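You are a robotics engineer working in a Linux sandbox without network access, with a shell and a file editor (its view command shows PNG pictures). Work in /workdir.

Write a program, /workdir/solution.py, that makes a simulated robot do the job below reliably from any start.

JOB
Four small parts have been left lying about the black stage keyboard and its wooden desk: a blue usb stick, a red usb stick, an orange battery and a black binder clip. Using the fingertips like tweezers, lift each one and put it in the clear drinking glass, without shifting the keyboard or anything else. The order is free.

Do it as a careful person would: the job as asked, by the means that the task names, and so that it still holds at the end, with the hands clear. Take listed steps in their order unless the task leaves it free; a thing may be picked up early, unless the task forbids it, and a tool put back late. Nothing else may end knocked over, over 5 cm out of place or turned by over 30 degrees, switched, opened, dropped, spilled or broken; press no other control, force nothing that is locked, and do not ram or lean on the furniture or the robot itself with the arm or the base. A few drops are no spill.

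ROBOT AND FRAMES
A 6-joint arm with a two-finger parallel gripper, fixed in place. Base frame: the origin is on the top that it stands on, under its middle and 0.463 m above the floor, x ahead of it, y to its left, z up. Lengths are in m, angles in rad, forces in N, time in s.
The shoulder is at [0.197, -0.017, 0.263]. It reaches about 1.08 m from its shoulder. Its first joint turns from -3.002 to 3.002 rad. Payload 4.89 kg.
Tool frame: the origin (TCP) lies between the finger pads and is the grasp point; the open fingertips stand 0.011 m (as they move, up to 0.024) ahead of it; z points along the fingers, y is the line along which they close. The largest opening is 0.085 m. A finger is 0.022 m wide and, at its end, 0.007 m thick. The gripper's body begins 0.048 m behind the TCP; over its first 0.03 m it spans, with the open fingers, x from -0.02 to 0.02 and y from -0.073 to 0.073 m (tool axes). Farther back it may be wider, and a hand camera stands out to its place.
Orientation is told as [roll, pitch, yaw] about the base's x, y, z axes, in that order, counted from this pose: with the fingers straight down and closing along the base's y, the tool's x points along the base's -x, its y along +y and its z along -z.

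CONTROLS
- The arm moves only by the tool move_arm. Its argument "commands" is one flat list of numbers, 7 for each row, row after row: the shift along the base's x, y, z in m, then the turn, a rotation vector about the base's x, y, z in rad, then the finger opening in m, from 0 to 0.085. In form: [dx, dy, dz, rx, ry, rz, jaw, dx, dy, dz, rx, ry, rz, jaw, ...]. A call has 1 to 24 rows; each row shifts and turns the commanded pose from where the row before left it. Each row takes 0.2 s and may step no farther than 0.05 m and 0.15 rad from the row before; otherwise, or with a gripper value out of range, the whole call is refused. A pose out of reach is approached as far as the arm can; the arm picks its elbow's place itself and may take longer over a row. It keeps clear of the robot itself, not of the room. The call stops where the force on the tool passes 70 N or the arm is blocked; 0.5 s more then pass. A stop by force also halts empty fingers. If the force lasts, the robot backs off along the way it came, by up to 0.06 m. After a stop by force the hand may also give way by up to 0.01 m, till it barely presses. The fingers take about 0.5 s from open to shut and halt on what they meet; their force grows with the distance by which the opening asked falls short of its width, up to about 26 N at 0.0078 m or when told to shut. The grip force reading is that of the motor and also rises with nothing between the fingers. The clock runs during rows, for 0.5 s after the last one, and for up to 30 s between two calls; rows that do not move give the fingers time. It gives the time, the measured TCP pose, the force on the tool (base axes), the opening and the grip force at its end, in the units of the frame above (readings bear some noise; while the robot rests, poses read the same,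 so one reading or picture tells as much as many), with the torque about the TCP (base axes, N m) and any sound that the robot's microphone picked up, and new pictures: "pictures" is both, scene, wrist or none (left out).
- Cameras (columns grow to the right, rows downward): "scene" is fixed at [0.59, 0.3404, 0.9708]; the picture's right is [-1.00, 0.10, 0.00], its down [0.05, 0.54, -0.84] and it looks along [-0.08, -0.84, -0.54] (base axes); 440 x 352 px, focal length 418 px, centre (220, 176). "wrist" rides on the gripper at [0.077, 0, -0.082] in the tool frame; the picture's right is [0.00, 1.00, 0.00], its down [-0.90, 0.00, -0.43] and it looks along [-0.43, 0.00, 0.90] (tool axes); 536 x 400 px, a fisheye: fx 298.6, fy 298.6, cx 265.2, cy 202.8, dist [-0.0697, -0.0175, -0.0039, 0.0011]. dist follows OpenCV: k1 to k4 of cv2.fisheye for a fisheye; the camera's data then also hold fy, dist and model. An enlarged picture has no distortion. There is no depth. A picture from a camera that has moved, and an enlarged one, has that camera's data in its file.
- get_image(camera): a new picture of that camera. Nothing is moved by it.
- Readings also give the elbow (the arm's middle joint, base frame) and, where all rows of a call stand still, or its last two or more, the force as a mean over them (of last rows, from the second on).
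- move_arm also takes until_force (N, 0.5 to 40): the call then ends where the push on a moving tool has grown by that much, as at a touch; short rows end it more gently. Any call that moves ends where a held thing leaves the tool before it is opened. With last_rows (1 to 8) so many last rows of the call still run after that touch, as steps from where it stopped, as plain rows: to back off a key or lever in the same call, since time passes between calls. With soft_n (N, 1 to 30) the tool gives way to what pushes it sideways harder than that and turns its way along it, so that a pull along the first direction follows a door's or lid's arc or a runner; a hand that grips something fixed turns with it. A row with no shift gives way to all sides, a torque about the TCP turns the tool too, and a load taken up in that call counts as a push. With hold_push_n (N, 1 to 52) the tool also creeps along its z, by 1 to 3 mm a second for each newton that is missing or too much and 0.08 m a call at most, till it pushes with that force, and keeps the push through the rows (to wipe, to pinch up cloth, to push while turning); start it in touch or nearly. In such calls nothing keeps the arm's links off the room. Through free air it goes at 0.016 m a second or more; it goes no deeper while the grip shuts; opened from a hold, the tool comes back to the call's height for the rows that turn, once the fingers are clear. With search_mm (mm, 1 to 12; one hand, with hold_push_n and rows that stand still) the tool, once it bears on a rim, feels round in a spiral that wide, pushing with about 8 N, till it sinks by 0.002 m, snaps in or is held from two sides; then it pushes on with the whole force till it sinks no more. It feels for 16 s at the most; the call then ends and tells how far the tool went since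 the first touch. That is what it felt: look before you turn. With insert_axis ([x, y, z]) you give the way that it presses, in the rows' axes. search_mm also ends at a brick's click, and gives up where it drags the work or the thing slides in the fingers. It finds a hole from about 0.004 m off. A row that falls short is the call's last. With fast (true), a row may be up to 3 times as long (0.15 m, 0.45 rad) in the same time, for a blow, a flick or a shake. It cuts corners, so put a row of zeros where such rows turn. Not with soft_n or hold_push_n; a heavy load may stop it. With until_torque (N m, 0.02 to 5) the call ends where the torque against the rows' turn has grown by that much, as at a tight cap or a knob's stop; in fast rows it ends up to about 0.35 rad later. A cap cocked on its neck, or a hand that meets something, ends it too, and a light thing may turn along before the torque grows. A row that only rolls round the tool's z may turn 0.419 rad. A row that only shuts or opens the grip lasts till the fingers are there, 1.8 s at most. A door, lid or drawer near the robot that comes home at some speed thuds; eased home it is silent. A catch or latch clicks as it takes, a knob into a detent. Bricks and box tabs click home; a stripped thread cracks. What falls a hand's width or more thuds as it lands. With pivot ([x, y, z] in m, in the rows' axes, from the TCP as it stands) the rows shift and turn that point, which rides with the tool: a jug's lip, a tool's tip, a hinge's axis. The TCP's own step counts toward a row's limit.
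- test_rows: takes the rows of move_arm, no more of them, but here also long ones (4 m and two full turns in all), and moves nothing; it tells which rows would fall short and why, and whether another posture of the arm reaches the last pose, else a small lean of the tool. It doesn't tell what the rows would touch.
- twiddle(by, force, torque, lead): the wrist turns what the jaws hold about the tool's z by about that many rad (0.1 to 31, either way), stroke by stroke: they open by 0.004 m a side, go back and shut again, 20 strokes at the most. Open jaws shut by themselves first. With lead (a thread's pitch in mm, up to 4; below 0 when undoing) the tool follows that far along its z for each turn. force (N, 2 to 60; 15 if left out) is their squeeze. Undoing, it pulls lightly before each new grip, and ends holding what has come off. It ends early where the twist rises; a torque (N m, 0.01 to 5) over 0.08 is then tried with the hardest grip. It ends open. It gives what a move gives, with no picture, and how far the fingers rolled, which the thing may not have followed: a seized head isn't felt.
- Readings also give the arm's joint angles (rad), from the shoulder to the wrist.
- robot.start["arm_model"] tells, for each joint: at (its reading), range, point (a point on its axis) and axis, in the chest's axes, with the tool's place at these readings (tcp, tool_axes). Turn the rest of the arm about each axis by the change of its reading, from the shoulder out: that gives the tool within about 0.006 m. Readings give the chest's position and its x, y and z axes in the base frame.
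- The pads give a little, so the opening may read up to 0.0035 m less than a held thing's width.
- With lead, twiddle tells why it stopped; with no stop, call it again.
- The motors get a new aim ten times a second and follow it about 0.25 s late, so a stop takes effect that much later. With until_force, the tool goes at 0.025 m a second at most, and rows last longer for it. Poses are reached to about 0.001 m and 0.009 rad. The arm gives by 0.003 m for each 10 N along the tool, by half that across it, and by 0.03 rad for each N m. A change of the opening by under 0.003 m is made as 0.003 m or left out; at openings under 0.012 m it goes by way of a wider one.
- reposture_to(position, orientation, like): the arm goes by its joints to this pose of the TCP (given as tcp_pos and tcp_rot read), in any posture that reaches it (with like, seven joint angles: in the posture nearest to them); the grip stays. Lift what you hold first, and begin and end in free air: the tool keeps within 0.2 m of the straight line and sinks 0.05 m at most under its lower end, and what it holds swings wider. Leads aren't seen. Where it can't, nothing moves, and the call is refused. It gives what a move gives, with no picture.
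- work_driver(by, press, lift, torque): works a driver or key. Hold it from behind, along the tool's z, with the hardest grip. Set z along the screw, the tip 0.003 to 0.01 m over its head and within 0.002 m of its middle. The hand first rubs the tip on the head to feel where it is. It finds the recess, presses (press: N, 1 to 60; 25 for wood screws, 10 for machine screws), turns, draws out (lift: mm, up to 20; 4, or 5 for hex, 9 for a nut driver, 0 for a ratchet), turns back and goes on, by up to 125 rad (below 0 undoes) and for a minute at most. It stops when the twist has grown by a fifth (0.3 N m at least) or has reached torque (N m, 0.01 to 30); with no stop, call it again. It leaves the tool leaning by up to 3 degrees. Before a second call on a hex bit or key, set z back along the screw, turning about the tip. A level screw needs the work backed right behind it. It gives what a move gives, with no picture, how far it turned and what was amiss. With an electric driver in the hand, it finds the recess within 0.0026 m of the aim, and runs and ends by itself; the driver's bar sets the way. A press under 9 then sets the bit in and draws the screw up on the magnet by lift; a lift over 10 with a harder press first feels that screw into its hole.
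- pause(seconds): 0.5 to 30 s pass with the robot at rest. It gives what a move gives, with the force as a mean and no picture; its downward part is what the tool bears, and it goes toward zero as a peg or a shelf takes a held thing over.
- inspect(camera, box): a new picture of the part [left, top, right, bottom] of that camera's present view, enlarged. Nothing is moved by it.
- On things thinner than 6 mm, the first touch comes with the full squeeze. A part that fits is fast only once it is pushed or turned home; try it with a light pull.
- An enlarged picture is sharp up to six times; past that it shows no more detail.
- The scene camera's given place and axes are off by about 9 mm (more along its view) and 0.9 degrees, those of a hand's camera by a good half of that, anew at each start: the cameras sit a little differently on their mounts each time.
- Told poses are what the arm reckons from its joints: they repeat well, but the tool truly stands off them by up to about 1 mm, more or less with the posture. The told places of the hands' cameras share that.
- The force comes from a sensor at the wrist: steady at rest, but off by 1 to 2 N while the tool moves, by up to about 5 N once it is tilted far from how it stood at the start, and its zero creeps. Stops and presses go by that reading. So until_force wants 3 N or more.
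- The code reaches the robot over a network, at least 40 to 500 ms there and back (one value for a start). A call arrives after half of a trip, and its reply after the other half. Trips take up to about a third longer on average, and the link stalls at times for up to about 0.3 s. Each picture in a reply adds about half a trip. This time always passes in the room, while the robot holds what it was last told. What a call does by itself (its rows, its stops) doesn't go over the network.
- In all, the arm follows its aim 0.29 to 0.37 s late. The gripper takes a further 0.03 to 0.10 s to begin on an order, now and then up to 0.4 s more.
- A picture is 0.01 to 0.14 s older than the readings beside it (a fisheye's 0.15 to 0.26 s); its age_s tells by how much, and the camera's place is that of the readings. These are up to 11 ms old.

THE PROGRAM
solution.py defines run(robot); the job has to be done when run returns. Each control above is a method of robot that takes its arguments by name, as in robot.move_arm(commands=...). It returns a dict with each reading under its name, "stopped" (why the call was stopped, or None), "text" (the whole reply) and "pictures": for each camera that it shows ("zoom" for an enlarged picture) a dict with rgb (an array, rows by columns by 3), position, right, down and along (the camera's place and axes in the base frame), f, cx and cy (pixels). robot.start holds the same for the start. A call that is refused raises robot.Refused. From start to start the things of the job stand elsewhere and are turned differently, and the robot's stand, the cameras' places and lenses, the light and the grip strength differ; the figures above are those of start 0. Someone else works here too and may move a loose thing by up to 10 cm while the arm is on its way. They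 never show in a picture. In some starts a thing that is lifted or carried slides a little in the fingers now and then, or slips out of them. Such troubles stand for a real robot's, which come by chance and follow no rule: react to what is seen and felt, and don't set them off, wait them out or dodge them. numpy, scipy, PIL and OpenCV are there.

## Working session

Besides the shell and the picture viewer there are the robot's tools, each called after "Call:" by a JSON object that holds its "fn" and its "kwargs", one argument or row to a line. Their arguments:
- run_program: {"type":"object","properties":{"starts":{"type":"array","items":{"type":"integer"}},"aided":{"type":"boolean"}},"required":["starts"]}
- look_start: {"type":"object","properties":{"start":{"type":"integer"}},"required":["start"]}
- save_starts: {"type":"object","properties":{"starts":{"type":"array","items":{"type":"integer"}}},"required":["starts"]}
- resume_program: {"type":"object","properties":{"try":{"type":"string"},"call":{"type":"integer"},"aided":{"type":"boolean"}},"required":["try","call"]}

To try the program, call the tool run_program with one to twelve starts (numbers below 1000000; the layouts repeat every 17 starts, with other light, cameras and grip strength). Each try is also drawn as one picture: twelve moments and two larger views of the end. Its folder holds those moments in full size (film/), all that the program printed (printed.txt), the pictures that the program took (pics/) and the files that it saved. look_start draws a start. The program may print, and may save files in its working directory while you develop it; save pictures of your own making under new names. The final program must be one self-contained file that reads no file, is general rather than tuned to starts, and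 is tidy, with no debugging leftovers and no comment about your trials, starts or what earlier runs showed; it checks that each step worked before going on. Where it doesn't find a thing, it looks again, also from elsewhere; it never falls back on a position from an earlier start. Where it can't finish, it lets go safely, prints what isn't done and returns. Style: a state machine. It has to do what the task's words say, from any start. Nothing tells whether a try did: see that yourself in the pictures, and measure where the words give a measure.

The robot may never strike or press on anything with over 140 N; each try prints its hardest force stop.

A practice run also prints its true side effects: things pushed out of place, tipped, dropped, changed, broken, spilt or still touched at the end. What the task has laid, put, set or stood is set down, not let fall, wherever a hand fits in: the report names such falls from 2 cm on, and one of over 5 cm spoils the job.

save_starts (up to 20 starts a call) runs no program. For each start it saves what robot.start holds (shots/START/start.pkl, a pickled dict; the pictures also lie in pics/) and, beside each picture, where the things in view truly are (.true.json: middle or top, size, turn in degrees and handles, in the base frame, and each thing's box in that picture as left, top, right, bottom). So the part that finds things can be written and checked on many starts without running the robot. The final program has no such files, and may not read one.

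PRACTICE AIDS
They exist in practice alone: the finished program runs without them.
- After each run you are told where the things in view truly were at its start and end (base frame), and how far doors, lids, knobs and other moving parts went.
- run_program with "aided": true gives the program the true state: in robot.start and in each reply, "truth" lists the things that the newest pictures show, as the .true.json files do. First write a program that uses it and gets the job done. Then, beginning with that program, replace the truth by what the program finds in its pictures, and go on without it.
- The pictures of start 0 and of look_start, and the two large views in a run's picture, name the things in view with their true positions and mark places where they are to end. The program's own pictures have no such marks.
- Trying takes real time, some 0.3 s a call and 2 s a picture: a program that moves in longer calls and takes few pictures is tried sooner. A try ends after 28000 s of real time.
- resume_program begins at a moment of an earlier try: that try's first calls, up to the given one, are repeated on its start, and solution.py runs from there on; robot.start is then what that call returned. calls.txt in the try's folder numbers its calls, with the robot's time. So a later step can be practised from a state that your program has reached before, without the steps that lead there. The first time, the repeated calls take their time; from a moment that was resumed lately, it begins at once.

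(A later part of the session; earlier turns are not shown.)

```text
truly, parts that move: keyboard power switch turns from -11 (shut) to 11 (open) degrees: 11 at the start, 11 to 11 on the way, 11 at the end; channel seven treble knob turns from 0 (shut) to 270 (open) degrees: 135 at the start, 135 to 135 on the way, 135 at the end; channel seven bass knob turns from 0 (shut) to 270 (open) degrees: 195 at the start, 195 to 195 on the way, 195 at the end; channel seven pan knob turns from 0 (shut) to 270 (open) degrees: 135 at the start, 135 to 135 on the way, 135 at the end; channel seven fader slides from 0 (shut) to 60 (open) mm: 60 at the start, 60 to 60 on the way, 60 at the end; channel six treble knob turns from 0 (shut) to 270 (open) degrees: 165 at the start, 165 to 165 on the way, 165 at the end; channel six bass knob turns from 0 (shut) to 270 (open) degrees: 225 at the start, 225 to 225 on the way, 225 at the end; channel six pan knob turns from 0 (shut) to 270 (open) degrees: 135 at the start, 135 to 135 on the way, 135 at the end
binder clip: in the glass
battery: in the glass
blue USB stick: in the glass
red USB stick: in the glass

start 132: the program ran to its end; ended at 302 s after 149 calls; force stops 0; side effects: none; picture: runs/032_start132/film.png
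truly, at the start (base frame, m): usb stick middle [0.673, -0.275, 0.419], turned 135.0 degrees; drinking glass middle [0.489, -0.398, 0.345], turned -111.0 degrees; usb stick middle [0.79, -0.194, 0.401], turned 131.0 degrees; rechargeable battery middle [0.438, -0.651, 0.309], turned 135.0 degrees; binder clip middle [0.346, -0.503, 0.31], turned 80.0 degrees
truly, at the end (base frame, m): usb stick middle [0.47, -0.387, 0.324], turned -10.0 degrees; drinking glass middle [0.488, -0.398, 0.345], turned -111.0 degrees; usb stick middle [0.487, -0.412, 0.328], turned -165.0 degrees; rechargeable battery middle [0.481, -0.404, 0.323], turned -130.0 degrees; binder clip middle [0.485, -0.394, 0.318], turned 80.0 degrees; white master button middle [0.592, -0.473, 0.552], slid to -0.0 (shut 0.0, open 0.002); channel seven treble knob middle [0.617, -0.496, 0.559], turned to 135.0 degrees (shut 0.0, open 270.0); keyboard power switch middle [0.605, -0.293, 0.424], turned to 11.0 degrees (shut -11.0, open 11.0); channel seven bass knob middle [0.638, -0.477, 0.552], turned to 195.0 degrees (shut 0.0, open 270.0); channel seven pan knob middle [0.658, -0.458, 0.544], turned to 135.0 degrees (shut 0.0, open 270.0); channel six treble knob middle [0.636, -0.516, 0.559], turned to 165.0 degrees (shut 0.0, open 270.0); channel seven fader middle [0.676, -0.442, 0.536], slid to 0.06 (shut 0.0, open 0.06); channel six bass knob middle [0.656, -0.497, 0.552], turned to 225.0 degrees (shut 0.0, open 270.0); channel six pan knob middle [0.677, -0.478, 0.544], turned to 135.0 degrees (shut 0.0, open 270.0); channel six fader middle [0.694, -0.462, 0.536], slid to 0.06 (shut 0.0, open 0.06); channel five treble knob middle [0.654, -0.536, 0.559], turned to 195.0 degrees (shut 0.0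, open 270.0)
truly, parts that move: white master button slides from 0 (shut) to 2 (open) mm: -0 at the start, -0 to -0 on the way, -0 at the end; channel seven treble knob turns from 0 (shut) to 270 (open) degrees: 135 at the start, 135 to 135 on the way, 135 at the end; channel seven bass knob turns from 0 (shut) to 270 (open) degrees: 195 at the start, 195 to 195 on the way, 195 at the end; channel six treble knob turns from 0 (shut) to 270 (open) degrees: 165 at the start, 165 to 165 on the way, 165 at the end; channel seven pan knob turns from 0 (shut) to 270 (open) degrees: 135 at the start, 135 to 135 on the way, 135 at the end; channel six bass knob turns from 0 (shut) to 270 (open) degrees: 225 at the start, 225 to 225 on the way, 225 at the end; channel five treble knob turns from 0 (shut) to 270 (open) degrees: 195 at the start, 195 to 195 on the way, 195 at the end; channel seven fader slides from 0 (shut) to 60 (open) mm: 60 at the start, 60 to 60 on the way, 60 at the end
binder clip: in the glass
battery: in the glass
blue USB stick: in the glass
red USB stick: in the glass

start 133: the program ran to its end; ended at 309 s after 148 calls; force stops 0; side effects: none; picture: runs/032_start133/film.png
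truly, at the start (base frame, m): usb stick middle [0.673, -0.275, 0.419], turned 135.0 degrees; drinking glass middle [0.535, -0.358, 0.345], turned 149.0 degrees; usb stick middle [0.79, -0.194, 0.401], turned 131.0 degrees; rechargeable battery middle [0.438, -0.651, 0.309], turned 135.0 degrees; binder clip middle [0.301, -0.544, 0.31], turned 58.0 degrees
truly, at the end (base frame, m): usb stick middle [0.529, -0.36, 0.331], turned 130.0 degrees; drinking glass middle [0.535, -0.358, 0.345], turned 149.0 degrees; usb stick middle [0.548, -0.36, 0.335], turned 130.0 degrees; rechargeable battery middle [0.519, -0.366, 0.322], turned -64.0 degrees; binder clip middle [0.535, -0.358, 0.318], turned 119.0 degrees; keyboard power switch middle [0.605, -0.293, 0.424], turned to 11.0 degrees (shut -11.0, open 11.0); controller play button middle [0.665, -0.407, 0.526], slid to -0.0 (shut 0.0, open 0.002); channel seven treble knob middle [0.617, -0.496, 0.559], turned to 135.0 degrees (shut 0.0, open 270.0); controller stop button middle [0.68, -0.393, 0.52], slid to -0.0 (shut 0.0, open 0.002); channel seven bass knob middle [0.638, -0.477, 0.552], turned to 195.0 degrees (shut 0.0, open 270.0); channel seven pan knob middle [0.658, -0.458, 0.544], turned to 135.0 degrees (shut 0.0, open 270.0); controller record button middle [0.694, -0.379, 0.515], slid to -0.0 (shut 0.0, open 0.002); channel seven fader middle [0.676, -0.442, 0.536], slid to 0.06 (shut 0.0, open 0.06); channel six bass knob middle [0.656, -0.497, 0.552], turned to 225.0 degrees (shut 0.0, open 270.0); channel six pan knob middle [0.677, -0.478, 0.544], turned to 135.0 degrees (shut 0.0, open 270.0); channel six fader middle [0.694, -0.462, 0.536], slid to 0.06 (shut 0.0, open 0.06)
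truly, parts that move: channel seven treble knob turns from 0 (shut) to 270 (open) degrees: 135 at the start, 135 to 135 on the way, 135 at the end; channel seven bass knob turns from 0 (shut) to 270 (open) degrees: 195 at the start, 195 to 195 on the way, 195 at the end; channel seven pan knob turns from 0 (shut) to 270 (open) degrees: 135 at the start, 135 to 135 on the way, 135 at the end; channel six bass knob turns from 0 (shut) to 270 (open) degrees: 225 at the start, 225 to 225 on the way, 225 at the end; controller play button slides from 0 (shut) to 2 (open) mm: -0 at the start, -0 to -0 on the way, -0 at the end; channel seven fader slides from 0 (shut) to 60 (open) mm: 60 at the start, 60 to 60 on the way, 60 at the end; channel six pan knob turns from 0 (shut) to 270 (open) degrees: 135 at the start, 135 to 135 on the way, 135 at the end; channel five bass knob turns from 0 (shut) to 270 (open) degrees: 135 at the start, 135 to 135 on the way, 135 at the end
binder clip: in the glass
battery: in the glass
blue USB stick: in the glass
red USB stick: in the glass
```

```bash
cd /workdir/dev; python - <<'E'
import numpy as np
# true end positions as reported: glass, then stick, stick, battery, clip
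T={122:[(.42,-.426),(.43,-.418,.328),(.425,-.411,.335),(.429,-.429,.323),(.416,-.432,.318)],
123:[(.504,-.347),(.502,-.332,.326),(.513,-.351,.341),(.495,-.345,.323),(.505,-.354,.318)],
124:[(.489,-.473),(.484,-.456,.314),(.48,-.46,.322),(.484,-.482,.327),(.485,-.482,.318)],
125:[(.514,-.405),(.517,-.408,.332),(.511,-.388,.33),(.496,-.407,.323),(.51,-.405,.318)],
126:[(.454,-.468),(.461,-.455,.328),(.463,-.456,.338),(.447,-.462,.324),(.457,-.471,.318)],
127:[(.432,-.487),(.438,-.483,.331),(.435,-.484,.339),(.441,-.472,.321),(.433,-.491,.318)],
128:[(.402,-.503),(.396,-.507,.331),(.408,-.496,.335),(.39,-.515,.322),(.4,-.5,.318)],
129:[(.436,-.482),(.44,-.501,.327),(.452,-.474,.329),(.445,-.484,.325),(.436,-.483,.318)],
130:[(.42,-.427),(.422,-.423,.332),(.42,-.422,.34),(.423,-.414,.321),(.423,-.433,.318)],
131:[(.448,-.434),(.449,-.433,.333),(.45,-.431,.341),(.461,-.422,.323),(.454,-.432,.318)],
132:[(.488,-.398),(.47,-.387,.324),(.487,-.412,.328),(.481,-.404,.323),(.485,-.394,.318)],
133:[(.535,-.358),(.529,-.36,.331),(.548,-.36,.335),(.519,-.366,.322),(.535,-.358,.318)]}
for k,(g,*p) in T.items():
    p=np.array(p); print(k,'max off axis mm',round(1000*np.linalg.norm(p[:,:2]-g,axis=1).max()),'highest z',p[:,2].max())
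E
cmp ../solution.py ../runs/032_start133/solution.py && echo same; wc -l ../solution.py; grep -n "#" ../solution.py | cut -c1-150
```

```text
122 max off axis mm 16 highest z 0.335
123 max off axis mm 15 highest z 0.341
124 max off axis mm 18 highest z 0.327
125 max off axis mm 18 highest z 0.332
126 max off axis mm 15 highest z 0.338
127 max off axis mm 17 highest z 0.339
128 max off axis mm 17 highest z 0.335
129 max off axis mm 19 highest z 0.329
130 max off axis mm 13 highest z 0.34
131 max off axis mm 18 highest z 0.341
132 max off axis mm 21 highest z 0.328
133 max off axis mm 18 highest z 0.335
same
1559 ../solution.py
32:POST_SWING = -1.8       # beyond this angle of the first joint the arm meets the post on its base
34:SURVEY_HEIGHT = 0.66    # until the room is mapped the hand stays up here, above everything on the desk
35:RELEASE_PLAY = 0.004    # by how much the fingers open inside the glass
36:BLOCKED = 50.0          # the cost of a pose that can't be taken
37:SENSELESS = (ValueError, IndexError, ArithmeticError, cv2.error)    # raised by fits to pictures that show too little
48:# ---------------------------------------------------------------- geometry
109:# ---------------------------------------------------------------- pictures
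304:# ---------------------------------------------------------------- the things and how they are found
326:    body: tuple             # length, width and height of the piece that is pinched
327:    tail: tuple             # length and width of the plug, cap or handles
328:    pinch: float            # where along x the fingers close
329:    outline: list           # edges that show from above and tell the two ends apart
330:    colour: object = None   # evidence of the body's colour; without one the outline alone is matched
615:# ---------------------------------------------------------------- the room and the planning of motions
643:        self.shunned = []       # poses at which something went wrong
644:        self.travel_height = self.desk + GLASS_HEIGHT + 0.015      # clears the glass, wherever it is put
667:        solid &= (levels > self.desk + 0.04) | (np.bincount(pieces[solid]) > 60)[pieces]    # low specks are noise
862:    middle: np.ndarray      # the point of the part's underside between the fingers, or of its top under them
863:    axes: np.ndarray        # of a hand square to what the part rests on
866:    corners: np.ndarray     # of the part, once the closing fingers have turned it square to themselves
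868:    skew: float = 0.0       # between the part and the open fingers
876:    pinch: np.ndarray       # the pose in which the fingers close
877:    hover: np.ndarray       # the pose from which the hand goes down
878:    aside: np.ndarray       # a pose beside that, for a second view
951:    clearance = 0.0007 if on_desk else height - (0.011 if part.round else 0.0065)      # keeps the fingers off keys
1023:# ---------------------------------------------------------------- the robot
1033:        self.held = None        # the corners of the held part in the tool frame
1108:# ---------------------------------------------------------------- the job
1118:        self.leads = []         # rough sightings to be followed up
1135:    LIKELY, CERTAIN = 1.2, 1.7      # scores, in multiples of a part's least score
1136:    SLANTS = [(0.0, 0.0), (0.8, 0.8), (0.8, -0.8)]      # tangent and bearing of the view in each round of a search
1137:    GLASS_SLANTS = [0.0, -0.45, 0.45]                   # tangents of the views into the glass
1144:        self.task = self.overhead = Task(None)      # stands for the steps that serve no single part
1146:        self.doubted = None     # a place of the glass that has to be seen again from above
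1170:    # -- steps that several states share
1297:    # -- the states
```

View /workdir/runs/032_start123/film.png

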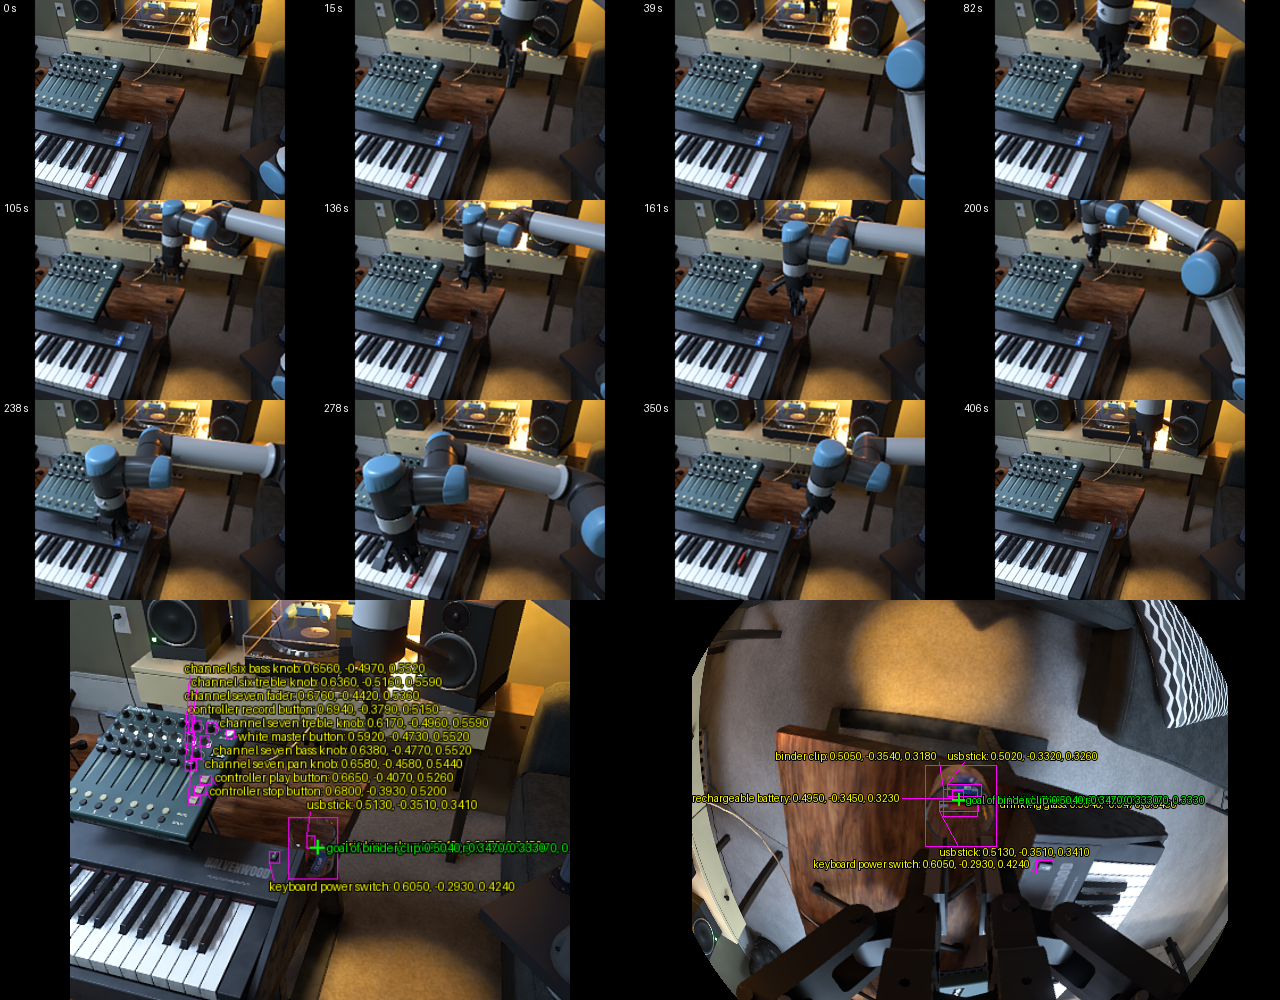

